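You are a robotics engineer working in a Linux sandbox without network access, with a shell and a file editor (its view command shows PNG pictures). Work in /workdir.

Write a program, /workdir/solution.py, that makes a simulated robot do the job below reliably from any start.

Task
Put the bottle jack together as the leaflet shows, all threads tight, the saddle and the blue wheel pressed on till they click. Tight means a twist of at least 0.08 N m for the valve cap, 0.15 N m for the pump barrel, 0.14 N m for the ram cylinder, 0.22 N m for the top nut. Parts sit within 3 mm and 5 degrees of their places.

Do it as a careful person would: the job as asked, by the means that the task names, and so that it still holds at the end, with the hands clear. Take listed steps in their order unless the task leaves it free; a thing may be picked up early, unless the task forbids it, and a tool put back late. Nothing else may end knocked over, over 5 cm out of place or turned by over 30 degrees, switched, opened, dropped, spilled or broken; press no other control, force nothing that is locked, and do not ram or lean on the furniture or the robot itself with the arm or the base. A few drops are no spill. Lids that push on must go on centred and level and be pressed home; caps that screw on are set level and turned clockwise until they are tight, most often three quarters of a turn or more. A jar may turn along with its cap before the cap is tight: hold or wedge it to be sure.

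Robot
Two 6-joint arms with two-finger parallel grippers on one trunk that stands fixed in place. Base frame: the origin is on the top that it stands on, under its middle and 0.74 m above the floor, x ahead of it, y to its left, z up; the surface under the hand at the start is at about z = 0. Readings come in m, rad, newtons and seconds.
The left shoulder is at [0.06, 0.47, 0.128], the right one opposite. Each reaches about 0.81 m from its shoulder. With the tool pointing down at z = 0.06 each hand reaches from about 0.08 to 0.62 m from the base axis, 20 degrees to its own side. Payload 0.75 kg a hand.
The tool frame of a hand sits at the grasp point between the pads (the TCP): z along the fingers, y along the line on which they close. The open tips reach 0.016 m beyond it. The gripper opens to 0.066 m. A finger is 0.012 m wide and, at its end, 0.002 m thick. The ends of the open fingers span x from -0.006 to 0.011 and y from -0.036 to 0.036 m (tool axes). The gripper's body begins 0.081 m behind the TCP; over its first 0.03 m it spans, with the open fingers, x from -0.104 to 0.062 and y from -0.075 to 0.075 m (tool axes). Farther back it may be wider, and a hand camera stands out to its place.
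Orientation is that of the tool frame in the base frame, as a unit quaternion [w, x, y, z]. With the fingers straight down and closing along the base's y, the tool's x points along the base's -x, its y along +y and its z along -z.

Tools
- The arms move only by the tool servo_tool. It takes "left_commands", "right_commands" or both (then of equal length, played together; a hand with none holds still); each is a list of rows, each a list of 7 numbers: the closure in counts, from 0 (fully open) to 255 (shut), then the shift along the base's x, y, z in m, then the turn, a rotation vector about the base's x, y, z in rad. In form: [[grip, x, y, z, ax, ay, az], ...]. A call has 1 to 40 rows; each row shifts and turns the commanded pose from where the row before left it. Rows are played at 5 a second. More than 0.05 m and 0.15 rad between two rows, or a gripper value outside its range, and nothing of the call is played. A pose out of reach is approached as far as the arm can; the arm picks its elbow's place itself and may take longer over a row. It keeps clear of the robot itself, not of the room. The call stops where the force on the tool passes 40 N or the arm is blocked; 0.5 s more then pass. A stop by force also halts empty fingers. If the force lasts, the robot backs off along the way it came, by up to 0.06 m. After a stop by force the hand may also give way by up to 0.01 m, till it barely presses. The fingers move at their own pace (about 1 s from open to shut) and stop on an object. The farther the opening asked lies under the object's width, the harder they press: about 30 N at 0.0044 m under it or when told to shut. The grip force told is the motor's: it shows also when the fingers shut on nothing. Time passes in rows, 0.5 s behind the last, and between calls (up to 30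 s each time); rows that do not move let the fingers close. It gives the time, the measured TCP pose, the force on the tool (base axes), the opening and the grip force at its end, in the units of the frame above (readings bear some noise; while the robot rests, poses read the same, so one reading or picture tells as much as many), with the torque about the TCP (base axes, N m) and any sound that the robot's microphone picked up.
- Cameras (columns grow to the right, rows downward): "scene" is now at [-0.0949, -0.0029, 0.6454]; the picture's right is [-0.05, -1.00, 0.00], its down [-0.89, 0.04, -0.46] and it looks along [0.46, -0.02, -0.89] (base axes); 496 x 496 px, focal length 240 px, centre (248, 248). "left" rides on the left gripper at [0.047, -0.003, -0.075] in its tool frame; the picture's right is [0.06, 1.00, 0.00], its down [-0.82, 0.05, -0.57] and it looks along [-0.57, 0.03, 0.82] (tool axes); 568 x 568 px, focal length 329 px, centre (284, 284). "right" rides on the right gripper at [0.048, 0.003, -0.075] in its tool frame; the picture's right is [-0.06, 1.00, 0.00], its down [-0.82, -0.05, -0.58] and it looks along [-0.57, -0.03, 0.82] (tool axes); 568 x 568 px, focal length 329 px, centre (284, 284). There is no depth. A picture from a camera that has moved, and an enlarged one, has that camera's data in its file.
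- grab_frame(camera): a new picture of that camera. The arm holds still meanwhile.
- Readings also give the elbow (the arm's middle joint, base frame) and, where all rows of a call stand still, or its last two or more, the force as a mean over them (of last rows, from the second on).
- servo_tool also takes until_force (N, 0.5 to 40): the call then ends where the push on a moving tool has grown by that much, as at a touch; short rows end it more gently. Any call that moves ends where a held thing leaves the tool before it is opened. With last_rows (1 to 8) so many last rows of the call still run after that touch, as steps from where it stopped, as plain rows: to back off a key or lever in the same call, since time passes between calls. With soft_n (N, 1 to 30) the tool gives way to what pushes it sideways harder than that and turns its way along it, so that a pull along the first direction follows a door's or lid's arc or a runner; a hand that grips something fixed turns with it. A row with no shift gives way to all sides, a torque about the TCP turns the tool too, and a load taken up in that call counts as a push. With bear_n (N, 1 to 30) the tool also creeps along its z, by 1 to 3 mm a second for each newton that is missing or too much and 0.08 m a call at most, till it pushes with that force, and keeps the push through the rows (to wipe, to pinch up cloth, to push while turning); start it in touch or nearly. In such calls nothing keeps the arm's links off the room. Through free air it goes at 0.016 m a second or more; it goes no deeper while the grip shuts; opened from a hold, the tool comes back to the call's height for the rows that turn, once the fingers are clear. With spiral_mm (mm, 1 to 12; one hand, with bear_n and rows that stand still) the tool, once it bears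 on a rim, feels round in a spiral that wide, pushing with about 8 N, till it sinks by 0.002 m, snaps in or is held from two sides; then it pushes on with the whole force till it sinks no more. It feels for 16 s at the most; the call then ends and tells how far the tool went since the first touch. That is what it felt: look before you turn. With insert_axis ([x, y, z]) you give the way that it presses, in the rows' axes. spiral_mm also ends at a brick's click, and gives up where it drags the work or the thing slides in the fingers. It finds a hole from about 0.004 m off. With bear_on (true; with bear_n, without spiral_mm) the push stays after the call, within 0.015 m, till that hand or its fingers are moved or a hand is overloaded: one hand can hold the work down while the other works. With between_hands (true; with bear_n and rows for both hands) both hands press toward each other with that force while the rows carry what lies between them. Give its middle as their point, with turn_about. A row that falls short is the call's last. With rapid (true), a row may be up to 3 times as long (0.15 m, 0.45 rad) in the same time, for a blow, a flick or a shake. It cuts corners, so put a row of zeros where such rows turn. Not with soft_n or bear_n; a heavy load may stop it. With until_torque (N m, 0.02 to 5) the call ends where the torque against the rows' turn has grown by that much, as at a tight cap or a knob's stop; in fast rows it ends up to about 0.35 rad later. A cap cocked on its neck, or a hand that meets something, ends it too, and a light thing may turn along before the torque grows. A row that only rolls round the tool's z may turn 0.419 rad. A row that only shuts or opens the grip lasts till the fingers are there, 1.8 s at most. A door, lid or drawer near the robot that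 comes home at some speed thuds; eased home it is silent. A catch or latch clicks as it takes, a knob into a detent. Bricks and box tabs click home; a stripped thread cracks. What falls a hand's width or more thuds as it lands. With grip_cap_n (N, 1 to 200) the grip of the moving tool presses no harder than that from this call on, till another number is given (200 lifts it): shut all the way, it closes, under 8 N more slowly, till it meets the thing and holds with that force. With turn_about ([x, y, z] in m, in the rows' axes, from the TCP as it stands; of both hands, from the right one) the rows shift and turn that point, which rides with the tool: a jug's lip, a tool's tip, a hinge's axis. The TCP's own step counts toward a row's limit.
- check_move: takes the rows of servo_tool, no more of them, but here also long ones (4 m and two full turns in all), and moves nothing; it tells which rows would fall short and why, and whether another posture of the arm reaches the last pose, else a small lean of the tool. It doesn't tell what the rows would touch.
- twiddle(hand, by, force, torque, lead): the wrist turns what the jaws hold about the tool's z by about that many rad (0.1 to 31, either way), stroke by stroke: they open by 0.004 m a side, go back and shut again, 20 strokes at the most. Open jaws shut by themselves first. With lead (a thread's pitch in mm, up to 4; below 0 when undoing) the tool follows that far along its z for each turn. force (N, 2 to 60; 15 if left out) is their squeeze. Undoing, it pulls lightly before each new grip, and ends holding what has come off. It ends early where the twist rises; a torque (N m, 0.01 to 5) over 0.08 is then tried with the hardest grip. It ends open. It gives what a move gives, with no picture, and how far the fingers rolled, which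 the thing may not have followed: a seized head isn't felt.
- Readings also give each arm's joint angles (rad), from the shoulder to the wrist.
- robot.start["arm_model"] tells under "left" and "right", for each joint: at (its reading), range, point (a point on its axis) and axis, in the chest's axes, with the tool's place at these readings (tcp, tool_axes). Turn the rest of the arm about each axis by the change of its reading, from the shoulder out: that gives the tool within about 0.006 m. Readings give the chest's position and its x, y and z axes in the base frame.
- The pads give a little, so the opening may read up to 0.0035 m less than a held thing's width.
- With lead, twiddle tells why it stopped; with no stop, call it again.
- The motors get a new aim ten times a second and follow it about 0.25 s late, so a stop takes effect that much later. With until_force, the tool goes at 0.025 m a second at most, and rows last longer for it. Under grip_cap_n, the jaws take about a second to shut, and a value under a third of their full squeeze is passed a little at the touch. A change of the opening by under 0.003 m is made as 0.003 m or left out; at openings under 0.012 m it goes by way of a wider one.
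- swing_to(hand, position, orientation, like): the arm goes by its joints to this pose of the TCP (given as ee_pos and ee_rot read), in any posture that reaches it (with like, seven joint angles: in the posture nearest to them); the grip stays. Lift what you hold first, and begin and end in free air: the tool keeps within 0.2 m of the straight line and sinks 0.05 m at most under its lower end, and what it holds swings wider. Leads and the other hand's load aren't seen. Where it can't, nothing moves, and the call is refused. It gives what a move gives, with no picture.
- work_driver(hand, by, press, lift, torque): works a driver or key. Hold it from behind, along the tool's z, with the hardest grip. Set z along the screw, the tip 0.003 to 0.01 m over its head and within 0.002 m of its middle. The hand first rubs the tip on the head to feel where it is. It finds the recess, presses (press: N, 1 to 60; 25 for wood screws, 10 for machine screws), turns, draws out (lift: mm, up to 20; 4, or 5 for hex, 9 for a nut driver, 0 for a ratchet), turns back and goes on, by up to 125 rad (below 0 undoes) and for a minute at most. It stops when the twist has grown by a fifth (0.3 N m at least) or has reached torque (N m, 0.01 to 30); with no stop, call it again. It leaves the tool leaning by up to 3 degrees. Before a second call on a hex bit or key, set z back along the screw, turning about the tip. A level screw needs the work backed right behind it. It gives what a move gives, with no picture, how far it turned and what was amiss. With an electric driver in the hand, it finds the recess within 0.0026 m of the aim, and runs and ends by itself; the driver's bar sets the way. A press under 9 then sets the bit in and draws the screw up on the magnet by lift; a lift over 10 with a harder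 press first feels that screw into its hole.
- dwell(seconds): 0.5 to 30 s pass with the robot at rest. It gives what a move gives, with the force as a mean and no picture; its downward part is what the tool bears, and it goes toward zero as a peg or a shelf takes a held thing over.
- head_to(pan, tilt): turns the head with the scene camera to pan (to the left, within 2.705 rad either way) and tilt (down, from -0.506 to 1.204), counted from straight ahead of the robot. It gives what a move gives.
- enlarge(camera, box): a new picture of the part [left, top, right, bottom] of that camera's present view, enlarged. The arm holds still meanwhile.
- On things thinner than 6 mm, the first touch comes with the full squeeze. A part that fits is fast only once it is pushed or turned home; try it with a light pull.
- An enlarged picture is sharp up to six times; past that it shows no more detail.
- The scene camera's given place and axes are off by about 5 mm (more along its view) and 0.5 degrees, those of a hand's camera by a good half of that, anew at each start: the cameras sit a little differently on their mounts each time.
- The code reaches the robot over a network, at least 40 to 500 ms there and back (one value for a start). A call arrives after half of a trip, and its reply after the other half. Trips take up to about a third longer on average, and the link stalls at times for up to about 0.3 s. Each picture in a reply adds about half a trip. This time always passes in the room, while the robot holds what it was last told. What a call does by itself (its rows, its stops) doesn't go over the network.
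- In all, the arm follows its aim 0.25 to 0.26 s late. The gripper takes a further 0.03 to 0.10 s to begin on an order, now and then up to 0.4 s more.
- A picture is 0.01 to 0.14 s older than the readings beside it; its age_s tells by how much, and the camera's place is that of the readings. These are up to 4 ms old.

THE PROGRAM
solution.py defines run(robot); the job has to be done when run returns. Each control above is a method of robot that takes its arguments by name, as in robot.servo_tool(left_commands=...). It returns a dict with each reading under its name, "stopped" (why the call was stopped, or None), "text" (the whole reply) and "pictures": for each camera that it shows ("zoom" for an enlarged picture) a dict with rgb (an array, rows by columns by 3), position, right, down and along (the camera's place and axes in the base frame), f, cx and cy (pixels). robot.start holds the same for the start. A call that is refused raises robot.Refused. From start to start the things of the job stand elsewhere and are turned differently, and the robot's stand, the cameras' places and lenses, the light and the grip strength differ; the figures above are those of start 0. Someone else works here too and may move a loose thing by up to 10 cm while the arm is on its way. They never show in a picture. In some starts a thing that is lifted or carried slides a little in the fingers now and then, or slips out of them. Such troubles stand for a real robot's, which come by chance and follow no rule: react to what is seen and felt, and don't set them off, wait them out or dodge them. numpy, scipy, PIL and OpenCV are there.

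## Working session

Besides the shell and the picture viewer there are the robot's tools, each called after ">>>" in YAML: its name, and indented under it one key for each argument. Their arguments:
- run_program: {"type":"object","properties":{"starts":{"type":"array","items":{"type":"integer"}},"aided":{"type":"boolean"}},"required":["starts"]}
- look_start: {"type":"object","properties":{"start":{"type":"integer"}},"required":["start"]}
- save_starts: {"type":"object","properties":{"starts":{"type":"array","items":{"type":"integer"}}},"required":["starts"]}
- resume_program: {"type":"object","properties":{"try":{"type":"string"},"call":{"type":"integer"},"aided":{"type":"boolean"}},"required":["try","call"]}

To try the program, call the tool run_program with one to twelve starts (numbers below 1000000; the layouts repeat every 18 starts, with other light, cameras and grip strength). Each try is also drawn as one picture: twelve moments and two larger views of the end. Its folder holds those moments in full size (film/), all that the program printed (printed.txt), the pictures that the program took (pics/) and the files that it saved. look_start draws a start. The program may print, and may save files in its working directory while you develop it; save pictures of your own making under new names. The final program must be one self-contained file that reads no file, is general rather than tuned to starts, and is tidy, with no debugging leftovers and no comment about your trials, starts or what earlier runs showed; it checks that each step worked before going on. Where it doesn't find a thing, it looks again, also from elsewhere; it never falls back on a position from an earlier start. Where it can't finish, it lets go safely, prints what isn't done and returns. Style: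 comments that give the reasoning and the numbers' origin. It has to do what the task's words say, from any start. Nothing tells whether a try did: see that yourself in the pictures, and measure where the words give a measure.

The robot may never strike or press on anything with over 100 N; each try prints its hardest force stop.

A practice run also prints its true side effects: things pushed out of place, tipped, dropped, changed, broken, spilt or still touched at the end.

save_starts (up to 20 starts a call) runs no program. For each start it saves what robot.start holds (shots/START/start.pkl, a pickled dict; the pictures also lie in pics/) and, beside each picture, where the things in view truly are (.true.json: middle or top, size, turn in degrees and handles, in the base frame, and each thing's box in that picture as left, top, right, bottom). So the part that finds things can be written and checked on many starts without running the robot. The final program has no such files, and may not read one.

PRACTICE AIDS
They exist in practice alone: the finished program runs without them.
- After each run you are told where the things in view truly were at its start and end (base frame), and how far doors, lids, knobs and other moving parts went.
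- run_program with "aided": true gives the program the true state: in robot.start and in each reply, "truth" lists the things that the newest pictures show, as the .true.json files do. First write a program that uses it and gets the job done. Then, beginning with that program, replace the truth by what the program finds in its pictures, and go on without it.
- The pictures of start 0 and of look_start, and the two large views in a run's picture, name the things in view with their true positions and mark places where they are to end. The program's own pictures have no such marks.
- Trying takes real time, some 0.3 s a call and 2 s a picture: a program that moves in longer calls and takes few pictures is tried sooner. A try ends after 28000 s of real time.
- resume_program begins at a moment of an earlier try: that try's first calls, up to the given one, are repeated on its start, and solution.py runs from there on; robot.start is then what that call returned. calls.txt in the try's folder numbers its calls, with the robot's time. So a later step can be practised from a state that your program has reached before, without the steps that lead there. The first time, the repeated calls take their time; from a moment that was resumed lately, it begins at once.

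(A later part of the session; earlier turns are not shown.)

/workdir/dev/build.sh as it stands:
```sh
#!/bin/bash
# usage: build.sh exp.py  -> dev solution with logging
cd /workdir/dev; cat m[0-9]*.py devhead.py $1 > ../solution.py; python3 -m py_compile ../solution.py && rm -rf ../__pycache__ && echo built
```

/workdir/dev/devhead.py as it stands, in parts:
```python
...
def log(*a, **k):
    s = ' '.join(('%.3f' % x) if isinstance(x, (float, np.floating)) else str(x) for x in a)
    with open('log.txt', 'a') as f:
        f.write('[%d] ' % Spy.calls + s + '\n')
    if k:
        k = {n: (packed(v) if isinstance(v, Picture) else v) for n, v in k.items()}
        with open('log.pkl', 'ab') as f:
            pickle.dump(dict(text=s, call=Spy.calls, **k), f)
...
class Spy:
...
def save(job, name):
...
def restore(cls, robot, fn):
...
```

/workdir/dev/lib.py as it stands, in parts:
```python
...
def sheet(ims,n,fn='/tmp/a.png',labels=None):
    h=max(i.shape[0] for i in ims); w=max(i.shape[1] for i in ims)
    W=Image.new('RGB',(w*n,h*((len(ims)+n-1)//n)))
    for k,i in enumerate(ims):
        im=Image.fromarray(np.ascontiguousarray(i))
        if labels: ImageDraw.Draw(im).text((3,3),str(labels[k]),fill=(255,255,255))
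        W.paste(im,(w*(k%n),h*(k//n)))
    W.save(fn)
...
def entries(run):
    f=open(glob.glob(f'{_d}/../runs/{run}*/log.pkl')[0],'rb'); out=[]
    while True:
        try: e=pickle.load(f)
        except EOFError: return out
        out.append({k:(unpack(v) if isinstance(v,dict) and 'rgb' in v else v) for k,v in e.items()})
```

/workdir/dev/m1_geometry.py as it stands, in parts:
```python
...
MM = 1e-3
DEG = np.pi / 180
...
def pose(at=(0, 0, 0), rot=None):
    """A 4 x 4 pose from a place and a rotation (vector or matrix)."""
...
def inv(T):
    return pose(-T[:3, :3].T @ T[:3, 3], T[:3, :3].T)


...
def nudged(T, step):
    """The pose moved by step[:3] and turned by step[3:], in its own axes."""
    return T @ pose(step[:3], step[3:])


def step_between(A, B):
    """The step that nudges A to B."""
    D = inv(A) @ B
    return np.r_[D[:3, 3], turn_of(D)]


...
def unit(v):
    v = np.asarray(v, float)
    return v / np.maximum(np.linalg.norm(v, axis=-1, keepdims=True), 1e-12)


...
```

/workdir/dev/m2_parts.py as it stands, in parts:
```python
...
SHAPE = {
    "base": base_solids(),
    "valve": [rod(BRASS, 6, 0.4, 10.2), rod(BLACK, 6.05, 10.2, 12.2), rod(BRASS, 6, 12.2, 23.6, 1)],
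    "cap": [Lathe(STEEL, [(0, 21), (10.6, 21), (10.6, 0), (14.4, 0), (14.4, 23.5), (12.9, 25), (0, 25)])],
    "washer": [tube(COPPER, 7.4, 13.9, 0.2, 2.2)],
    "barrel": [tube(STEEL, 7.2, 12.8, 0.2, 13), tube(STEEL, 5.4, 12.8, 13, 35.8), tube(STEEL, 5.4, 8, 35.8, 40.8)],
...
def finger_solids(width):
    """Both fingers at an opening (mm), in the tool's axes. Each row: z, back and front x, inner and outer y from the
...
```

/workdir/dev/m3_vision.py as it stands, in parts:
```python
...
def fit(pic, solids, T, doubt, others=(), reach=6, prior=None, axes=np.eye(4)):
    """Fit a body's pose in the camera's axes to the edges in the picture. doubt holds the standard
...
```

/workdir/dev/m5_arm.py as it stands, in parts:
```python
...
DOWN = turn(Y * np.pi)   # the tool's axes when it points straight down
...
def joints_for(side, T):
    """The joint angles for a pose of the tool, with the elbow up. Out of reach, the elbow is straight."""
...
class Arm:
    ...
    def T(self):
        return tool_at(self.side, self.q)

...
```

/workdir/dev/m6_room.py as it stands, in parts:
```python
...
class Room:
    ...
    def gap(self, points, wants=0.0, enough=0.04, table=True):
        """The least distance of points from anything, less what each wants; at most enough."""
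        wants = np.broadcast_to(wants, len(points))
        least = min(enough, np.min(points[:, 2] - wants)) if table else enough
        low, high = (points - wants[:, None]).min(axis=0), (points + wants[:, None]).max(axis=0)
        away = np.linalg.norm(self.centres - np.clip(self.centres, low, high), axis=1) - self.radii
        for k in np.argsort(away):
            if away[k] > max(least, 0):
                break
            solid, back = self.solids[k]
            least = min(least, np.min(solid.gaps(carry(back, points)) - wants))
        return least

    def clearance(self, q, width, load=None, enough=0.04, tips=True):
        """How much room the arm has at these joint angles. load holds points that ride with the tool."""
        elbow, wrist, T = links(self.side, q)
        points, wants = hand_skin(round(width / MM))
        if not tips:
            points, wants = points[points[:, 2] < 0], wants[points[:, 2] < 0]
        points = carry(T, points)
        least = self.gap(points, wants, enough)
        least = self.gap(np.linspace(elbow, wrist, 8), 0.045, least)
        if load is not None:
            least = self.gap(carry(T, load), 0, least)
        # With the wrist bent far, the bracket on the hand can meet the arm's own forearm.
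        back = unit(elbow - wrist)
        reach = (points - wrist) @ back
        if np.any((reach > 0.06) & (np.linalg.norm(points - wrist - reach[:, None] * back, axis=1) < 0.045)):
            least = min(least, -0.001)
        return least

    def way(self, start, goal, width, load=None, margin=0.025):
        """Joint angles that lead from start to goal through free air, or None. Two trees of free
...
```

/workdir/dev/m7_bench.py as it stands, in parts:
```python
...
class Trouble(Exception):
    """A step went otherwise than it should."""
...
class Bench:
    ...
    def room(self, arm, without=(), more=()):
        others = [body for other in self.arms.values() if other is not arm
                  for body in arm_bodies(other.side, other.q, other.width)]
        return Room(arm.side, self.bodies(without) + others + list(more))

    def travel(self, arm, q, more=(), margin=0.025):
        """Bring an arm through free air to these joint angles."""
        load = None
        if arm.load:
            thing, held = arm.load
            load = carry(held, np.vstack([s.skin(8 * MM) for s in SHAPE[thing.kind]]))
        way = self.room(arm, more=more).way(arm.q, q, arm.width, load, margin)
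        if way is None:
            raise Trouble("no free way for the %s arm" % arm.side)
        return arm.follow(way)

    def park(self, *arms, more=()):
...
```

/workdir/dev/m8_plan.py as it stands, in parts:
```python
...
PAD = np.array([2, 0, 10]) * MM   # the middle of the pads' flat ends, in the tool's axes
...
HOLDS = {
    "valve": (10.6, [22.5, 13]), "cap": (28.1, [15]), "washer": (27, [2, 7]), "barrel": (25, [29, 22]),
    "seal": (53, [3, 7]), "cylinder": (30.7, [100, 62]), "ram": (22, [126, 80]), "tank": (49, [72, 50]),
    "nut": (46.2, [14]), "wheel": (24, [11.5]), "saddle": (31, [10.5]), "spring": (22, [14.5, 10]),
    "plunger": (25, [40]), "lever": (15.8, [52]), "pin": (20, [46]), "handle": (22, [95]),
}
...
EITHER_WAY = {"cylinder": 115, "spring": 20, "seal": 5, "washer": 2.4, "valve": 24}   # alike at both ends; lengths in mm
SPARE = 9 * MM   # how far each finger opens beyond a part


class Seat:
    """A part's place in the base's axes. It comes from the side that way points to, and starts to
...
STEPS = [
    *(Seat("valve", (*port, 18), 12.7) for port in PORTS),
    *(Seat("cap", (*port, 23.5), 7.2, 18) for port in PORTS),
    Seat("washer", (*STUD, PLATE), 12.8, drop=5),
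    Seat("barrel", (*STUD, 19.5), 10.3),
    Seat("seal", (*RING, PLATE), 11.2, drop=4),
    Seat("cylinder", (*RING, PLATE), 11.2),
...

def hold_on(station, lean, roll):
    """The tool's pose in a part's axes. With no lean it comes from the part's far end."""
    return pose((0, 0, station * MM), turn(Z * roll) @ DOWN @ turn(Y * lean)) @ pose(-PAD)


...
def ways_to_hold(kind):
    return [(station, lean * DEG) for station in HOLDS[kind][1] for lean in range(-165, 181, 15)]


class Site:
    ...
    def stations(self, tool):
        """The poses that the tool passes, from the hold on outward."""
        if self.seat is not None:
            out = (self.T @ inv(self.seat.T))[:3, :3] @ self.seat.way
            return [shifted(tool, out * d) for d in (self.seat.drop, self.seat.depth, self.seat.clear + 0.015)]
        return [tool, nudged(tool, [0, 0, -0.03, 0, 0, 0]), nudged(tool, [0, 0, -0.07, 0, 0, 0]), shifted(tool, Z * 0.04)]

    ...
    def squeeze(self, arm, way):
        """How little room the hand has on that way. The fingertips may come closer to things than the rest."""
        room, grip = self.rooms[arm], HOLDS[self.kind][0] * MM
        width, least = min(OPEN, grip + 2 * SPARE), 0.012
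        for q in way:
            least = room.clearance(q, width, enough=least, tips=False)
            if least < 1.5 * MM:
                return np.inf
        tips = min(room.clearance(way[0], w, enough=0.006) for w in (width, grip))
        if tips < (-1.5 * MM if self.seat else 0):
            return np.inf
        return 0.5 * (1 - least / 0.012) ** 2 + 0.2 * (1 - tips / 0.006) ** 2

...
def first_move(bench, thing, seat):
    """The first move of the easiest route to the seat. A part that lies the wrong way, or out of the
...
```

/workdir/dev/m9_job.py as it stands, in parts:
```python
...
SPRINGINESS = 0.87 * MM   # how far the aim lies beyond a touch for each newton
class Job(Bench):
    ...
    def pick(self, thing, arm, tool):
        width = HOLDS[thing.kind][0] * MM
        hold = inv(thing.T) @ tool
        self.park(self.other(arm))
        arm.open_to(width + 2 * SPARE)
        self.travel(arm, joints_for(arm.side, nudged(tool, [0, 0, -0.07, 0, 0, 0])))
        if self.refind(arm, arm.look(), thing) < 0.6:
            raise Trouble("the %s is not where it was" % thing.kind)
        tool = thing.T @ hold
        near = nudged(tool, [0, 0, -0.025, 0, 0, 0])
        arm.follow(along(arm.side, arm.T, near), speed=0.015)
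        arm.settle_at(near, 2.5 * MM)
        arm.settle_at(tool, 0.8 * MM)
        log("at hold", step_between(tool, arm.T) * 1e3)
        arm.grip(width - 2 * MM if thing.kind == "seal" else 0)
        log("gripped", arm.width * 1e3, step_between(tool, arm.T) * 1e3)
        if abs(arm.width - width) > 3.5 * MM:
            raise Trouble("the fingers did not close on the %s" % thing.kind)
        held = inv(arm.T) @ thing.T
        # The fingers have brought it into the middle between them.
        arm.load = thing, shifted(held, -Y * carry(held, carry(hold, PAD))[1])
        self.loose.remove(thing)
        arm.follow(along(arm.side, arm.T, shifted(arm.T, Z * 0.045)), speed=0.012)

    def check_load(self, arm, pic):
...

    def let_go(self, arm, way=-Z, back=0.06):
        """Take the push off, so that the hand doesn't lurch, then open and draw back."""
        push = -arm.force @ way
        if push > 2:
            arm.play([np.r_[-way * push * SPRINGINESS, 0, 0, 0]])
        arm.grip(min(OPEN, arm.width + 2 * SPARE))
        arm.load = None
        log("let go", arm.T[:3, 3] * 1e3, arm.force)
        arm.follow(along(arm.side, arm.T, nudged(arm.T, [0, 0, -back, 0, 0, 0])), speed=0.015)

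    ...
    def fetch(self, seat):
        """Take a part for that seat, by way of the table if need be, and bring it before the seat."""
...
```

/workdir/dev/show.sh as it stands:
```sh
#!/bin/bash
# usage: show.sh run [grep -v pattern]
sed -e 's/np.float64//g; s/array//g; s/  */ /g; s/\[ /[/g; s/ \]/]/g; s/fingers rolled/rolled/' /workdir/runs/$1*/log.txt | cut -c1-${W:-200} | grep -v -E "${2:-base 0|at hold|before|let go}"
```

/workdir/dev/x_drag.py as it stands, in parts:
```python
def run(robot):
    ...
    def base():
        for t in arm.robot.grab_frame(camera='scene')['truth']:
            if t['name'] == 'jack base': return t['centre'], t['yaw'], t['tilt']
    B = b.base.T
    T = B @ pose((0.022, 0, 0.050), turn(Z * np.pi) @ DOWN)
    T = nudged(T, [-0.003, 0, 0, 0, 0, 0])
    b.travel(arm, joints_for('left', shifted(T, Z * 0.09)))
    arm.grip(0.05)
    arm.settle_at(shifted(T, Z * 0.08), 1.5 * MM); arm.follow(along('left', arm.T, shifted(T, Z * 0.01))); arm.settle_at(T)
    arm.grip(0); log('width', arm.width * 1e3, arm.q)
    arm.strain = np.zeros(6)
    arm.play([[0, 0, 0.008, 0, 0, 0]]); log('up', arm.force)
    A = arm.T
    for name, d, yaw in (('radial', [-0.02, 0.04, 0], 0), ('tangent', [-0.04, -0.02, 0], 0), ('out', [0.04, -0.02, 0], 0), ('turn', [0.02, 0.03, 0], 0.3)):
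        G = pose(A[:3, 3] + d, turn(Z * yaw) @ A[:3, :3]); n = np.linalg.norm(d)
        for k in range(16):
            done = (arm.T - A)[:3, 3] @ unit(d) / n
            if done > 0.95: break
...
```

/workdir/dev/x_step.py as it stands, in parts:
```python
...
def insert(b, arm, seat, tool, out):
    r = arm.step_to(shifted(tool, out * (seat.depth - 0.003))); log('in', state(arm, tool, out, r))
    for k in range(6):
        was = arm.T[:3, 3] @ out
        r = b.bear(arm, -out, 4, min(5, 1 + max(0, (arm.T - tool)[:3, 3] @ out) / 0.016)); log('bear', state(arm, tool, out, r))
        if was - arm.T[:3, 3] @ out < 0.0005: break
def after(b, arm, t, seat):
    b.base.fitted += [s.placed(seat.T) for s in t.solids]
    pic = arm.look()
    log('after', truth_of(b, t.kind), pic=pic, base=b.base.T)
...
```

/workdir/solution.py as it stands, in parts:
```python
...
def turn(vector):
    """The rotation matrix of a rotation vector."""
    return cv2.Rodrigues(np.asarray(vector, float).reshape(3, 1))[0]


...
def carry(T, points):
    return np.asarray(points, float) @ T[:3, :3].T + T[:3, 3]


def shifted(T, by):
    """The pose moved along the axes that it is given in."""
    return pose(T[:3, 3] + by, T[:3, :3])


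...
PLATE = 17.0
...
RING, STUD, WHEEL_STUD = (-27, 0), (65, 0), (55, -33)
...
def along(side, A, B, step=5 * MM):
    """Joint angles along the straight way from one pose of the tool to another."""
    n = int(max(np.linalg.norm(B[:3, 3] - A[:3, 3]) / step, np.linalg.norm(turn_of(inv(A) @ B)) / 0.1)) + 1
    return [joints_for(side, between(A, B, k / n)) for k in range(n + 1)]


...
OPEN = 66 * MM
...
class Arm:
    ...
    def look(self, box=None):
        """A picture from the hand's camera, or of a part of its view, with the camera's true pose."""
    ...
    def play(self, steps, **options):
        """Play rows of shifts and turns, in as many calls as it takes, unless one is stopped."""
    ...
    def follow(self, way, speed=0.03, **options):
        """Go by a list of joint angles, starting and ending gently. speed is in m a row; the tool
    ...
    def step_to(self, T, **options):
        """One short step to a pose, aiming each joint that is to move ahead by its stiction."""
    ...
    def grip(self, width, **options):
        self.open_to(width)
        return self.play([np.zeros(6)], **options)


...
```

>>> resume_program:
  try: "017_start3"
  call: 223
  aided: true

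```text
start 3: the program ran to its end; ended at 761 s after 138 calls; force stops 0; side effects: jack seal1 is still touched; picture: runs/019_start3/film.png
truly, at the start (base frame, m): jack base middle [0.279, 0.058, 0.051], turned -90.0 degrees; check valve middle [0.366, 0.176, 0.012], turned -30.0 degrees; copper washer middle [0.428, 0.322, 0.017], turned -96.0 degrees; return spring middle [0.36, -0.166, 0.01], turned -20.0 degrees; pump plunger middle [0.474, 0.128, 0.021], turned -127.0 degrees; tank seal middle [0.461, 0.458, 0.019], turned -96.0 degrees; tank seal middle [0.452, 0.378, 0.019], turned -96.0 degrees; jack ram middle [0.52, -0.152, 0.073], turned -67.0 degrees; oil tank middle [0.351, 0.475, 0.045], turned -175.0 degrees; pump lever middle [0.332, -0.095, 0.009], turned -26.0 degrees; pivot pin middle [0.462, 0.024, 0.01], turned 169.0 degrees; jack handle middle [0.338, -0.255, 0.011], turned 33.0 degrees; valve cap middle [0.312, 0.394, 0.013], turned 166.0 degrees; valve cap middle [0.265, 0.199, 0.013], turned 84.0 degrees; pump barrel middle [0.449, -0.07, 0.013], turned -138.0 degrees; ram cylinder middle [0.118, 0.239, 0.015], turned 104.0 degrees
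truly, at the end (base frame, m): jack base middle [0.28, 0.055, 0.051], turned -90.0 degrees; copper washer middle [0.417, 0.326, 0.017], turned -133.0 degrees; return spring middle [0.36, -0.166, 0.01], turned -20.0 degrees; pump plunger middle [0.474, 0.128, 0.021], turned -127.0 degrees; tank seal middle [0.482, 0.452, 0.019], turned -111.0 degrees; tank seal middle [0.452, 0.375, 0.019], turned -125.0 degrees; jack ram middle [0.52, -0.152, 0.073], turned -67.0 degrees; oil tank middle [0.351, 0.475, 0.045], turned -175.0 degrees; pump lever middle [0.332, -0.095, 0.009], turned -26.0 degrees; pivot pin middle [0.462, 0.024, 0.01], turned 169.0 degrees; jack handle middle [0.338, -0.255, 0.011], turned 33.0 degrees; valve cap middle [0.251, 0.122, 0.036], turned 61.0 degrees; valve cap middle [0.309, 0.122, 0.036], turned 61.0 degrees; pump barrel middle [0.449, -0.07, 0.013], turned -138.0 degrees; ram cylinder middle [0.118, 0.239, 0.015], turned 104.0 degrees; top nut middle [0.214, 0.294, 0.013], turned -81.0 degrees
```

```bash
cd /workdir/dev; ./show.sh 019; export OMP_NUM_THREADS=1; python3 - <<'E'
from lib import *
E=[e for e in entries('019') if 'tool' in e['text']]
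sheet([cv2.resize(np.clip(e['pic'].raw*1.3,0,255).astype(np.uint8),(300,300),interpolation=cv2.INTER_AREA) for e in E],6,labels=[e['text'].split('tool')[0] for e in E])
E
```

```text
[225] refind washer 0.961 [-6.37 3.79 0.] -0.363
[236] grip 200 tool [-0.55 -0.17 0.09] w 26.3 32.900 None [([0.427, 0.322, 0.017], 0)]
[238] lift 3 tool [-0.44 -0.27 0.29] w 26.3 32.700 None [([0.428, 0.321, 0.018], 0)]
[240] lift 6 tool [1.8 -1.05 6.25] w 26.3 33.100 None [([0.43, 0.32, 0.024], 0)]
[242] lift 12 tool [0.22 -1.09 11.43] w 26.3 32.800 None [([0.428, 0.32, 0.029], 0)]
[252] refind washer 0.969 [0.23 -1.82 0.] 1.682
[260] grip 8 tool [1.46 -0.28 1.86] w 27.4 9.400 None [([0.428, 0.32, 0.017], 0)]
[262] lift 3 tool [-1.46 0.78 1.98] w 27.4 9.200 None [([0.425, 0.321, 0.017], 0)]
[264] lift 6 tool [-1.85 0.87 3.48] w 27.4 8.100 None [([0.425, 0.321, 0.019], 0)]
[266] lift 12 tool [0.61 -0.21 11.53] w 27.4 8.500 None [([0.427, 0.32, 0.027], 0)]
[274] refind seal 0.935 [-8.85 3.44 0.] 9.358
[284] grip 48 tool [0.22 -0.18 0.16] w 47.7 0.200 None [([0.46, 0.457, 0.019], 0), ([0.45, 0.377, 0.019], 0)]
[286] lift tool [-0.03 -1.39 5.34] w 47.4 0.900 None [([0.46, 0.457, 0.019], 0), ([0.45, 0.376, 0.02], 0)]
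[297] grip 44 tool [-0.58 -0.4 -0.14] w 42.5 1.000 None [([0.46, 0.457, 0.019], 0), ([0.45, 0.376, 0.019], 0)]
[299] lift tool [-0.44 0.2 7.06] w 42.2 0.100 None [([0.46, 0.457, 0.019], 0), ([0.45, 0.377, 0.019], 0)]
[315] grip cap 1.5 tool [0.41 0.41 0.56] w 37.4 2.800 None [([0.461, 0.457, 0.019], 0), ([0.452, 0.377, 0.019], 0)]
[317] lift tool [0.28 -0.8 8.83] w 26.6 0.100 stopped in row 1 (left hand): the held thing left the tool; the commanded pose is now the measured one [([0.461, 0.457, 0.019], 0), ([0.451, 0.376, 0.019]
[332] grip cap 3 tool [0.92 0.12 1.05] w 30.7 1.800 None [([0.484, 0.451, 0.018], 0), ([0.453, 0.375, 0.018], 0)]
[334] lift tool [-1.16 0.08 3.48] w 14.8 0.000 None [([0.484, 0.451, 0.019], 0), ([0.453, 0.375, 0.019], 0)]
[350] grip cap 8 tool [-0.17 -0.18 1.06] w 0.0 25.500 None [([0.484, 0.452, 0.019], 0), ([0.453, 0.376, 0.019], 0)]
[352] lift tool [0.27 -0.49 7.35] w 0.0 26.300 None [([0.484, 0.452, 0.019], 0), ([0.453, 0.376, 0.019], 0)]
```

View /tmp/a.png

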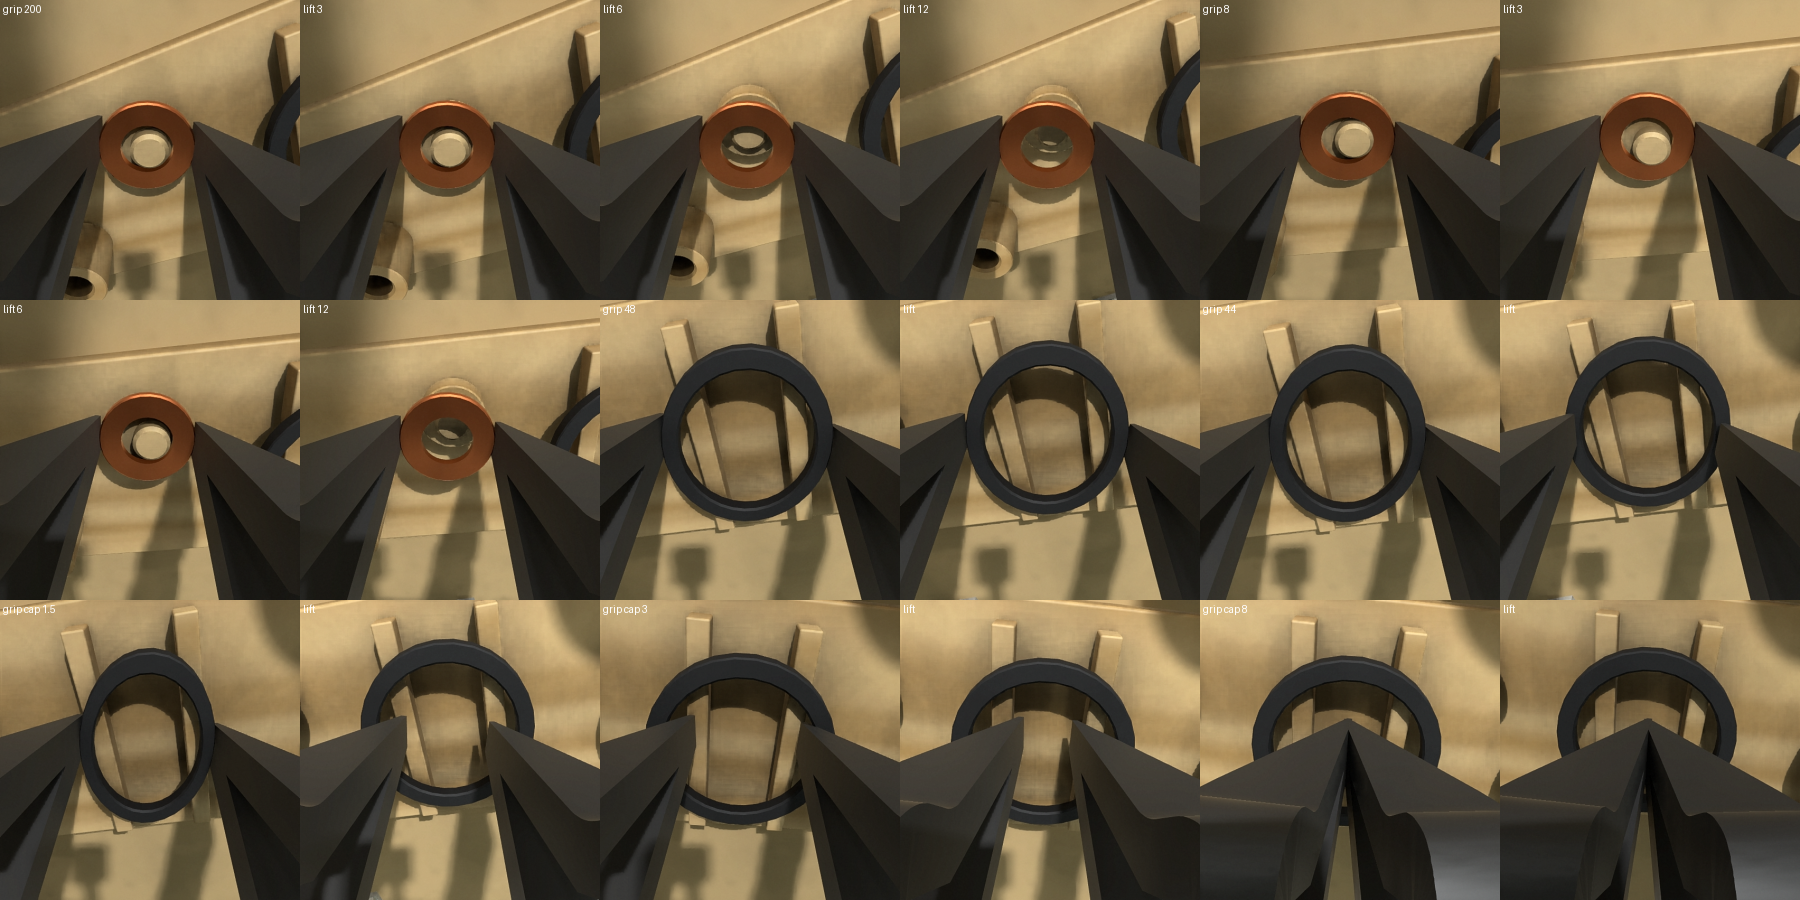

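```bash
cd /workdir/dev; export OMP_NUM_THREADS=1; python3 - <<'E'
from lib import *
class R: start=pickle.load(open(f'../shots/3/start.pkl','rb'))
b=restore(Bench,R,'../runs/017_start3/state_3.pkl')
for run in ('017','018','019'):
  for e in entries(run):
    if e['text'].startswith('refind') and e['kind']!='cylinder':
        p=e['pic']; T=inv(p.T)@e['T']; others=[(finger_solids(round(e['width']/MM)),inv(e['mount']))]
        for r in (6,4): T,share,info=fit(p,SHAPE[e['kind']],T,[5*MM]*3+[0.003]*3,others,r)
        print(run,e['call'],e['kind'],round(share,2),(p.T@T-e['T'])[:3,3]*1e3,'at',e['T'][:2,3])
arm=b.arms['left']
for e in entries('019'):
    if e['text'].startswith(('grip 200','lift 12','grip 8')):
        p=e['pic']; held=pose((0.002,0,0.012),DOWN); T=inv(arm.mount)@held
        for r in (20,10,4): T,share,info=fit(p,SHAPE['washer'],T,[5*MM]*3+[0.02]*3,[(finger_solids(27),inv(arm.mount))],r)
        print(e['text'][:45],round(share,2),(arm.mount@T)[:3,3]*1e3,(p.T@T)[:3,3]*1e3)
print(step_between(arm.told_mount,arm.mount)*1e3, arm.offsets/DEG)
E
grep -A1 -E "^\[(248|507)\]" ../runs/018_start3/replies.txt | cut -c1-200
```

```text
017 94 cap 0.62 [ 0.07 -0.08 -0.52] at [0.27 0.2 ]
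017 141 cap 0.68 [ 0.12  0.13 -0.81] at [0.31 0.4 ]
017 225 washer 0.78 [ 0.12 -0.01 -0.48] at [0.43 0.33]
018 225 washer 0.78 [ 0.13 -0.05 -0.62] at [0.43 0.33]
018 256 barrel 0.67 [ 0.6   0.41 -1.98] at [ 0.47 -0.05]
018 277 barrel 0.7 [-0.01 -0.67  0.51] at [ 0.15 -0.18]
018 297 barrel 0.69 [ 0.07 -0.61 -2.58] at [ 0.12 -0.02]
018 484 seal 0.76 [ 0.12 -0.02 -0.64] at [0.45 0.38]
019 225 washer 0.76 [ 0.13 -0.05 -0.61] at [0.43 0.33]
019 252 washer 0.77 [ 0.3  -0.08 -1.08] at [0.43 0.33]
019 274 seal 0.76 [ 0.2  -0.03 -0.87] at [0.45 0.38]
grip 200 tool [-0.55 -0.17  0.09] w 26.3 32.9 0.61 [ 1.27 -0.43 13.64] [425.93 326.36  14.44]
lift 12 tool [ 0.22 -1.09 11.43] w 26.3 32.80 0.7 [ 1.94 -0.63 12.84] [425.81 325.46  26.65]
grip 8 tool [ 1.46 -0.28  1.86] w 27.4 9.400  0.43 [ 2.48 -0.63 14.19] [426.79 324.94  15.87]
lift 12 tool [ 0.61 -0.21 11.53] w 27.4 8.500 0.58 [ 1.61 -0.5  17.43] [427.03 324.69  21.9 ]
[ 1.16 -1.73  2.28 -1.5   0.27 -0.52] [ 0.8  -0.03  0.49  0.05  0.26 -0.47]
[248] servo_tool {'left_commands': 9, 'bear_n': 4, 'insert_axis': [-0.0, -0.0, -1.0]}
    clock: 640.6 | left_ee_pos: [0.2768, -0.0128, 0.0481] | left_force: [1.6, -3.7, 6.0] | left_mean force: [1.14, -2.46, 6.28] | left_moment: [0.17, 0.0, -0.03] | left_width: 0.0 | left_grasp_force: 
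--
[507] servo_tool {'left_commands': 6, 'bear_n': 4, 'insert_axis': [-0.0, -0.0, -1.0]}
    clock: 1191.5 | left_ee_pos: [0.2769, 0.0762, 0.035] | left_force: [0.9, -0.3, 7.3] | left_mean force: [-0.17, -0.33, 6.09] | left_moment: [0.17, -0.09, 0.02] | left_width: 0.0511 | left_grasp_for
```

```bash
cd /workdir/dev; python3 - <<'E'
s=open('m8_plan.py').read()
s=s.replace('"washer": (27, [2, 7])','"washer": (26.5, [1, 6.5])').replace('"seal": (53, [3, 7])','"seal": (3, [3.5, 6.5])')
s=s.replace('''SPARE = 9 * MM   # how far each finger opens beyond a part
''','''WALL = 24.6   # a seal squashes in a grip across it, so it is taken by its wall, this many mm from its middle
SPARE, LOOSE = 9 * MM, 5 * MM   # how far each finger opens beyond a part, to take it and to leave it
''')
s=s.replace('''def hold_on(station, lean, roll):
    """The tool's pose in a part's axes. With no lean it comes from the part's far end."""
    return pose((0, 0, station * MM), turn(Z * roll) @ DOWN @ turn(Y * lean)) @ pose(-PAD)
''','''def hold_on(station, lean, aside, roll):
    """The tool's pose in a part's axes. With no lean it comes from the part's far end."""
    return pose((0, 0, station * MM), turn(Z * roll) @ DOWN @ turn(Y * lean)) @ pose(Y * aside * MM - PAD)
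''')
s=s.replace('''    return [(station, lean * DEG) for station in HOLDS[kind][1] for lean in range(-165, 181, 15)]''','''    return [(station, lean * DEG, aside) for station in HOLDS[kind][1] for lean in range(-165, 181, 15)
            for aside in ((WALL, -WALL) if kind == "seal" else (0,))]''')
s=s.replace("width, least = min(OPEN, grip + 2 * SPARE), 0.012","width, least = min(OPEN, grip + 2 * (LOOSE if self.seat else SPARE)), 0.012")
s=s.replace('Seat("washer", (*STUD, PLATE), 12.8, drop=5)','Seat("washer", (*STUD, PLATE), 12.8, drop=6)').replace('11.2, drop=4)','11.2, drop=13)')
s=s.replace('Seat("barrel", (*STUD, 19.5), 10.3)','Seat("barrel", (*STUD, 20.3), 9.5)')
open('m8_plan.py','w').write(s)
s=open('m9_job.py').read()
s=s.replace('''arm.grip(width - 2 * MM if thing.kind == "seal" else 0)''','''arm.grip(0)''')
s=s.replace('''        arm.follow(along(arm.side, arm.T, shifted(arm.T, Z * 0.045)), speed=0.012)
''','''        # The first millimetres go slowly and straight, off the washer's peg and clear of the neighbours.
        start = arm.T
        for height in (0.006, 0.013):
            arm.step_to(shifted(start, Z * height))
        arm.follow(along(arm.side, arm.T, shifted(start, Z * 0.045)), speed=0.012)
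''')
s=s.replace("arm.grip(min(OPEN, arm.width + 2 * SPARE))","arm.grip(min(OPEN, arm.width + 2 * LOOSE))")
open('m9_job.py','w').write(s)
s=open('x_step.py').read()
open('x_common.py','w').write(s[:s.index('def run')])
open('build.sh','w').write('''#!/bin/bash
# usage: build.sh exp.py  -> dev solution with logging
cd /workdir/dev; cat m[0-9]*.py devhead.py x_common.py $1 > ../solution.py; python3 -m py_compile ../solution.py && rm -rf ../__pycache__ && echo built
''')
E
cat > x_ring.py <<'E'

def snap(b, arm, what):
    pic = arm.look([84, 40, 484, 440])
    B = b.base.T
    tr = [((carry(inv(B), x['centre']) * 1e3).round().tolist(), x['tilt']) for x in Spy.truth if 'seal' in x['name'] or 'washer' in x['name']]
    log('snap', what, 'tool', carry(inv(B), arm.T[:3, 3]) * 1e3, 'w %.1f' % (arm.width * 1e3), arm.force, tr, pic=pic)

def run(robot):
    robot = Spy(robot)
    b = restore(Job, robot, '/workdir/runs/017_start3/state_3.pkl')
    seat = STEPS[4]
    t, arm, tool, out = b.fetch(seat)
    insert(b, arm, seat, tool, out); snap(b, arm, 'washer down')
    b.let_go(arm); after(b, arm, t, seat); save(b, '4')
    seat = STEPS[6]
    t, arm, tool, out = b.fetch(seat)
    snap(b, arm, 'before'); save(b, 'seal')
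    insert(b, arm, seat, tool, out); snap(b, arm, 'down')
    push = arm.force[2]
    if push > 2: arm.play([np.r_[Z * push * SPRINGINESS, 0, 0, 0]])
    arm.grip(0.008); snap(b, arm, 'open 8')
    arm.grip(0.013); snap(b, arm, 'open 13')
    arm.step_to(shifted(arm.T, Z * 0.008)); snap(b, arm, 'up 8')
    arm.step_to(shifted(arm.T, Z * 0.02)); snap(b, arm, 'up 28')
E
./build.sh x_ring.py
```

```text
built
```

>>> resume_program:
  try: "017_start3"
  call: 223
  aided: true

```text
start 3: the program crashed; ended at 650 s after 37 calls; force stops 0; side effects: none; picture: runs/020_start3/film.png
truly, at the start (base frame, m): jack base middle [0.279, 0.058, 0.051], turned -90.0 degrees; check valve middle [0.366, 0.176, 0.012], turned -30.0 degrees; copper washer middle [0.428, 0.322, 0.017], turned -96.0 degrees; return spring middle [0.36, -0.166, 0.01], turned -20.0 degrees; pump plunger middle [0.474, 0.128, 0.021], turned -127.0 degrees; tank seal middle [0.461, 0.458, 0.019], turned -96.0 degrees; tank seal middle [0.452, 0.378, 0.019], turned -96.0 degrees; jack ram middle [0.52, -0.152, 0.073], turned -67.0 degrees; oil tank middle [0.351, 0.475, 0.045], turned -175.0 degrees; pump lever middle [0.332, -0.095, 0.009], turned -26.0 degrees; pivot pin middle [0.462, 0.024, 0.01], turned 169.0 degrees; jack handle middle [0.338, -0.255, 0.011], turned 33.0 degrees; valve cap middle [0.312, 0.394, 0.013], turned 166.0 degrees; valve cap middle [0.265, 0.199, 0.013], turned 84.0 degrees; pump barrel middle [0.449, -0.07, 0.013], turned -138.0 degrees; ram cylinder middle [0.118, 0.239, 0.015], turned 104.0 degrees
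truly, at the end (base frame, m): jack base middle [0.28, 0.055, 0.051], turned -90.0 degrees; return spring middle [0.36, -0.166, 0.01], turned -20.0 degrees; pump plunger middle [0.474, 0.128, 0.021], turned -127.0 degrees; tank seal middle [0.46, 0.457, 0.019], turned -96.0 degrees; tank seal middle [0.451, 0.377, 0.019], turned -96.0 degrees; jack ram middle [0.52, -0.152, 0.073], turned -67.0 degrees; oil tank middle [0.351, 0.475, 0.045], turned -175.0 degrees; pump lever middle [0.332, -0.095, 0.009], turned -26.0 degrees; jack handle middle [0.338, -0.255, 0.011], turned 33.0 degrees; valve cap middle [0.251, 0.122, 0.036], turned 61.0 degrees; valve cap middle [0.309, 0.122, 0.036], turned 61.0 degrees; ram cylinder middle [0.118, 0.239, 0.015], turned 104.0 degrees; top nut middle [0.214, 0.294, 0.013], turned -81.0 degrees; jack saddle middle [0.177, 0.043, 0.008], turned -84.0 degrees; release wheel middle [0.444, -0.275, 0.009], turned 81.0 degrees; leaflet middle [0.634, 0.1, 0.133], turned -90.0 degrees
Traceback (most recent call last):
  File "solution.py", line 1697, in run
    t, arm, tool, out = b.fetch(seat)
                        ~~~~~~~^^^^^^
  File "solution.py", line 1579, in fetch
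    self.pick(thing, move.arm, move.take)
    ~~~~~~~~~^^^^^^^^^^^^^^^^^^^^^^^^^^^^
  File "solution.py", line 1470, in pick
    self.travel(arm, joints_for(arm.side, nudged(tool, [0, 0, -0.07, 0, 0, 0])))
    ~~~~~~~~~~~^^^^^^^^^^^^^^^^^^^^^^^^^^^^^^^^^^^^^^^^^^^^^^^^^^^^^^^^^^^^^^^^^
  File "solution.py", line 1087, in travel
    raise Trouble("no free way for the %s arm" % arm.side)
<run_path>.Trouble: no free way for the left arm
```

```bash
cd /workdir/dev; ./show.sh 020 "xxx"; export OMP_NUM_THREADS=1; cat > snaps.py <<'E'
from lib import *
E=[e for e in entries(sys.argv[1]) if e['text'].startswith('snap')]
n=int(sys.argv[2]) if len(sys.argv)>2 else 4; w=int(sys.argv[3]) if len(sys.argv)>3 else 400
sheet([cv2.resize(np.clip(e['pic'].raw*1.3,0,255).astype(np.uint8),(w,w),interpolation=cv2.INTER_AREA) for e in E],n,labels=[str(e['call'])+e['text'][4:].split('tool')[0] for e in E])
E
python3 snaps.py 020
```

```text
[223] plan washer 0.442 left tilts [15, 15] to [281.37 -5.99 17.]
[225] refind washer 0.976 [-6.12 3.64 0.] 0.001
[233] at hold [-0.77 -0.61 -0.09 -1.7 -3.56 3.6]
[234] gripped 25.900 [0.52 -0.57 0.13 -2.09 4.73 7.97]
[239] load washer 0.000 ((0.2), ([-0.15, 0.07, -0.05, -0. , -0.01, -0.])) ((0.21), ([-2.47, -0.32, -0.74, 0.05, -1.24, 0.02]))
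[239] base 0.624 [1.62 1.14 0.02 -0.06 0.04 -0.25]
[245] before 18.800 [0.11 -0.96 0.66] [-0.01 -0.31 -0.22]
[246] load washer 0.000 ((0.11), ([-0.03, -0.01, -0.01, 0. , -0. , 0.])) ((0.31), ([-2.59, 0.27, -1.29, -0.04, -1.41, -0.02]))
[246] base 0.621 [-0.39 -0.03 0.26 -0.22 0.06 0.04]
[252] before 15.800 [0.87 0.37 -1.16] [-0.01 0.08 0.03]
[253] in left 14.1 side [1.26 -1.12 0.] tilt [-0.4 -0.2 0.14] F [0.2 -0.9 2.1] w 0.0 
[254] bear left 13.7 side [1.18 -1.03 0.] tilt [-0.46 -0.26 -0.03] F [1.54 -4.83 6.82] w 0.0 
[255] snap washer down tool [67.06 0.57 45.95] w 0.0 [1.54 -4.83 6.82] []
[257] let go [281.62 -7.8 48.77] [0.63 -2.39 0.2]
[260] after []
[260] saved 4
[260] plan seal 0.518 left tilts [0, 0] to [281.82 84.79 17.]
```

View /tmp/a.png

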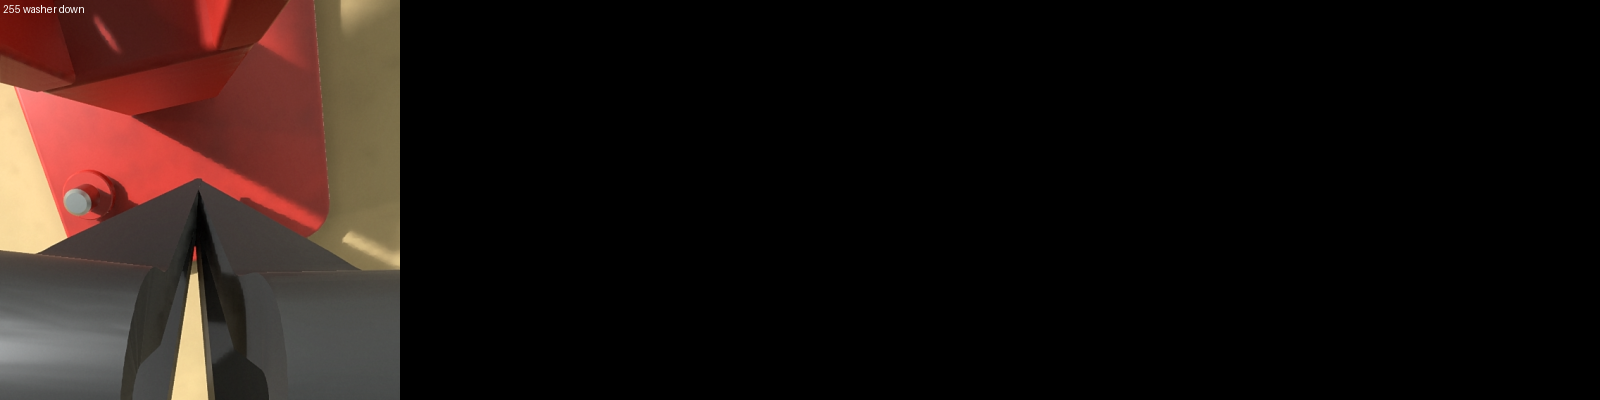

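```bash
cd /workdir/dev; grep -A1 -E "^\[(234|235|236|237|238)\]" ../runs/020_start3/replies.txt | cut -c1-420; ls ../runs/020_start3/film
```

```text
[234] servo_tool {'left_commands': 1}
    clock: 621.3 | left_ee_pos: [0.4302, 0.318, 0.033] | left_force: [-2.5, 1.2, 0.8] | left_mean force: [-1.96, 0.81, -0.46] | left_moment: [-0.04, -0.17, -0.02] | left_width: 0.0259 | left_grasp_force: 33.6
[235] servo_tool {'left_commands': 1}
    clock: 622.8 | left_ee_pos: [0.4307, 0.3175, 0.0378] | left_force: [0.7, 0.4, 0.3] | left_moment: [0.1, 0.01, 0.02] | left_width: 0.0 | left_grasp_force: 25.9 | stopped in row 1 (left hand): the held thing left the tool; the commanded pose is now the measured one
[236] servo_tool {'left_commands': 1}
    clock: 623.7 | left_ee_pos: [0.4284, 0.3184, 0.0386] | left_force: [1.9, -0.2, -2.6] | left_moment: [-0.03, -0.18, 0.0] | left_width: 0.0 | left_grasp_force: 26.0
[237] servo_tool {'left_commands': 6}
    clock: 625.6 | left_ee_pos: [0.4305, 0.3176, 0.0763] | left_force: [1.7, -0.1, -2.9] | left_moment: [-0.05, -0.12, -0.01] | left_width: 0.0 | left_grasp_force: 25.9
[238] servo_tool {'left_commands': 17}
    clock: 630.0 | left_ee_pos: [0.2795, -0.016, 0.0784] | left_force: [-1.0, 0.1, 2.7] | left_moment: [-0.13, -0.12, -0.05] | left_width: 0.0 | left_grasp_force: 25.6
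00_606s.png
01_606s.png
02_606s.png
03_606s.png
04_606s.png
05_638s.png
06_638s.png
07_650s.png
08_650s.png
09_650s.png
10_650s.png
11_650s.png
```

```bash
cd /workdir/dev; export OMP_NUM_THREADS=1; python3 - <<'E'
from lib import *
class R: start=pickle.load(open(f'../shots/3/start.pkl','rb'))
b=restore(Job,R,'../runs/020_start3/state_4.pkl')
seat=STEPS[6]
thing = min((t for t in b.loose if t.kind == seat.kind), key=lambda t: np.linalg.norm(t.centre - b.base.centre))
m=first_move(b,thing,seat); arm=m.arm
q=joints_for(arm.side, nudged(m.take, [0, 0, -0.07, 0, 0, 0])); room=b.room(arm)
print(arm.q,q,room.clearance(arm.q,arm.width),room.clearance(q,arm.width), arm.T)
for dz in (0,.01,.02,.04,.06,.1):
    print(dz, room.clearance(joints_for(arm.side,shifted(arm.T,Z*dz)),arm.width), room.clearance(joints_for(arm.side,nudged(arm.T,[0,0,-dz,0,0,0])),arm.width))
for mg in (.025,.015,.008):
    t0=time.time(); w=room.way(arm.q,q,arm.width,None,mg); print(mg,w is not None and len(w),time.time()-t0)
E
```

```text
[-1.21  1.06  0.28  0.18  2.04  0.67] [-0.22  0.3   1.59 -0.    1.25  1.41] -0.001 0.04 [[ 0.24  0.97  0.07  0.28]
 [ 0.93 -0.25  0.28 -0.02]
 [ 0.29 -0.   -0.96  0.1 ]
 [ 0.    0.    0.    1.  ]]
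0 -0.001 -0.001
0.01 -0.001 -0.001
0.02 -0.001 -0.001
0.04 -0.001 -0.001
0.06 -0.001 -0.001
0.1 -0.001 -0.001
0.025 False 1.3051695823669434
0.015 False 1.3161282539367676
0.008 False 1.3056385517120361
```

```bash
cd /workdir/dev; python3 - <<'E'
s=open('m6_room.py').read()
old=s[s.index("        back = unit(elbow - wrist)"):s.index("        return least\n\n    def way")]
s=s.replace(old,'''        # That needs no margin, so its gap counts tenfold.
        back = unit(elbow - wrist)
        nearest = wrist + np.maximum((points - wrist) @ back, 0.105)[:, None] * back
        least = min(least, 10 * (np.linalg.norm(points - nearest, axis=1).min() - 0.045))
''')
open('m6_room.py','w').write(s)
s=open('m7_bench.py').read()
s=s.replace('''        way = self.room(arm, more=more).way(arm.q, q, arm.width, load, margin)
        if way is None:
            raise Trouble("no free way for the %s arm" % arm.side)
        return arm.follow(way)
''','''        room = self.room(arm, more=more)
        for share, speed in ((1, 0.03), (0.5, 0.02), (0.25, 0.012)):
            way = room.way(arm.q, q, arm.width, load, margin * share)
            if way is not None:
                return arm.follow(way, speed)
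        raise Trouble("no free way for the %s arm" % arm.side)
''')
open('m7_bench.py','w').write(s)
s=open('m8_plan.py').read()
s=s.replace('''            return [shifted(tool, out * d) for d in (self.seat.drop, self.seat.depth, self.seat.clear + 0.015)]''','''            way = [shifted(tool, out * d) for d in (self.seat.drop, self.seat.depth, self.seat.clear + 0.02)]
            return way + [nudged(way[0], [0, 0, -0.045, 0, 0, 0])]''')
s=s.replace('''WALL = 24.6''','''GRIP = {"washer": 8}   # N; the full squeeze flips so thin a ring out of the fingers
WALL = 24.6''')
open('m8_plan.py','w').write(s)
s=open('m9_job.py').read()
s=s.replace("        arm.grip(0)\n        log(\"gripped\"","        arm.grip(0, grip_cap_n=GRIP.get(thing.kind, 200))\n        log(\"gripped\"")
s=s.replace("back=0.06","back=0.045")
open('m9_job.py','w').write(s)
E
export OMP_NUM_THREADS=1; python3 - <<'E'
from lib import *
class R: start=pickle.load(open(f'../shots/3/start.pkl','rb'))
b=restore(Job,R,'../runs/020_start3/state_4.pkl')
seat=STEPS[6]
thing = min((t for t in b.loose if t.kind == seat.kind), key=lambda t: np.linalg.norm(t.centre - b.base.centre))
m=first_move(b,thing,seat); arm=m.arm
q=joints_for(arm.side, nudged(m.take, [0, 0, -0.07, 0, 0, 0])); room=b.room(arm)
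print(arm.q,q,room.clearance(arm.q,arm.width),room.clearance(q,arm.width))
for mg in (.025,.015,.008):
    t0=time.time(); w=room.way(arm.q,q,arm.width,None,mg); print(mg,w is not None and len(w),time.time()-t0)
for a in (1.7,1.8,1.9,2.0,2.08): print(a,[round(room.clearance(np.array([0,0.3,1.3,0,a,r]),.066),3) for r in (0,.5,1,1.5,2,2.5,3)])
E
./build.sh x_ring.py
```

```text
[-1.21  1.06  0.28  0.18  2.04  0.67] [-0.22  0.3   1.59 -0.    1.25  1.41] -0.0423494391613264 0.04
0.025 1 0.05442047119140625
0.015 1 0.05450153350830078
0.008 1 0.05408978462219238
1.7 [0.04, 0.04, 0.04, 0.04, 0.04, 0.04, 0.04]
1.8 [0.04, 0.04, 0.04, 0.04, 0.04, 0.04, np.float64(-0.034)]
1.9 [0.04, 0.04, np.float64(0.032), 0.04, 0.04, np.float64(0.001), np.float64(-0.164)]
2.0 [0.04, np.float64(0.015), np.float64(-0.007), np.float64(0.01), np.float64(-0.024), np.float64(-0.086), np.float64(-0.295)]
2.08 [np.float64(-0.002), np.float64(-0.02), np.float64(-0.093), np.float64(-0.074), np.float64(-0.114), np.float64(-0.153), np.float64(-0.388)]
built
```

>>> resume_program:
  try: "017_start3"
  call: 223
  aided: true

```text
start 3: the program ran to its end; ended at 703 s after 75 calls; force stops 0; side effects: none; picture: runs/021_start3/film.png
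truly, at the start (base frame, m): jack base middle [0.279, 0.058, 0.051], turned -90.0 degrees; check valve middle [0.366, 0.176, 0.012], turned -30.0 degrees; copper washer middle [0.428, 0.322, 0.017], turned -96.0 degrees; return spring middle [0.36, -0.166, 0.01], turned -20.0 degrees; pump plunger middle [0.474, 0.128, 0.021], turned -127.0 degrees; tank seal middle [0.461, 0.458, 0.019], turned -96.0 degrees; tank seal middle [0.452, 0.378, 0.019], turned -96.0 degrees; jack ram middle [0.52, -0.152, 0.073], turned -67.0 degrees; oil tank middle [0.351, 0.475, 0.045], turned -175.0 degrees; pump lever middle [0.332, -0.095, 0.009], turned -26.0 degrees; pivot pin middle [0.462, 0.024, 0.01], turned 169.0 degrees; jack handle middle [0.338, -0.255, 0.011], turned 33.0 degrees; valve cap middle [0.312, 0.394, 0.013], turned 166.0 degrees; valve cap middle [0.265, 0.199, 0.013], turned 84.0 degrees; pump barrel middle [0.449, -0.07, 0.013], turned -138.0 degrees; ram cylinder middle [0.118, 0.239, 0.015], turned 104.0 degrees
truly, at the end (base frame, m): jack base middle [0.28, 0.055, 0.051], turned -90.0 degrees; return spring middle [0.36, -0.166, 0.01], turned -20.0 degrees; tank seal middle [0.279, 0.082, 0.03], turned 88.0 degrees; jack ram middle [0.52, -0.152, 0.073], turned -67.0 degrees; oil tank middle [0.351, 0.475, 0.045], turned -175.0 degrees; pump lever middle [0.332, -0.095, 0.009], turned -26.0 degrees; pivot pin middle [0.462, 0.024, 0.01], turned 169.0 degrees; jack handle middle [0.338, -0.255, 0.011], turned 33.0 degrees; valve cap middle [0.251, 0.122, 0.036], turned 61.0 degrees; valve cap middle [0.309, 0.122, 0.036], turned 61.0 degrees; pump barrel middle [0.449, -0.07, 0.013], turned -138.0 degrees; ram cylinder middle [0.118, 0.239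, 0.015], turned 104.0 degrees; top nut middle [0.214, 0.294, 0.013], turned -81.0 degrees; jack saddle middle [0.177, 0.043, 0.008], turned -84.0 degrees; release wheel middle [0.444, -0.275, 0.009], turned 81.0 degrees; parts board middle [0.452, 0.376, 0.015], turned -96.0 degrees
```

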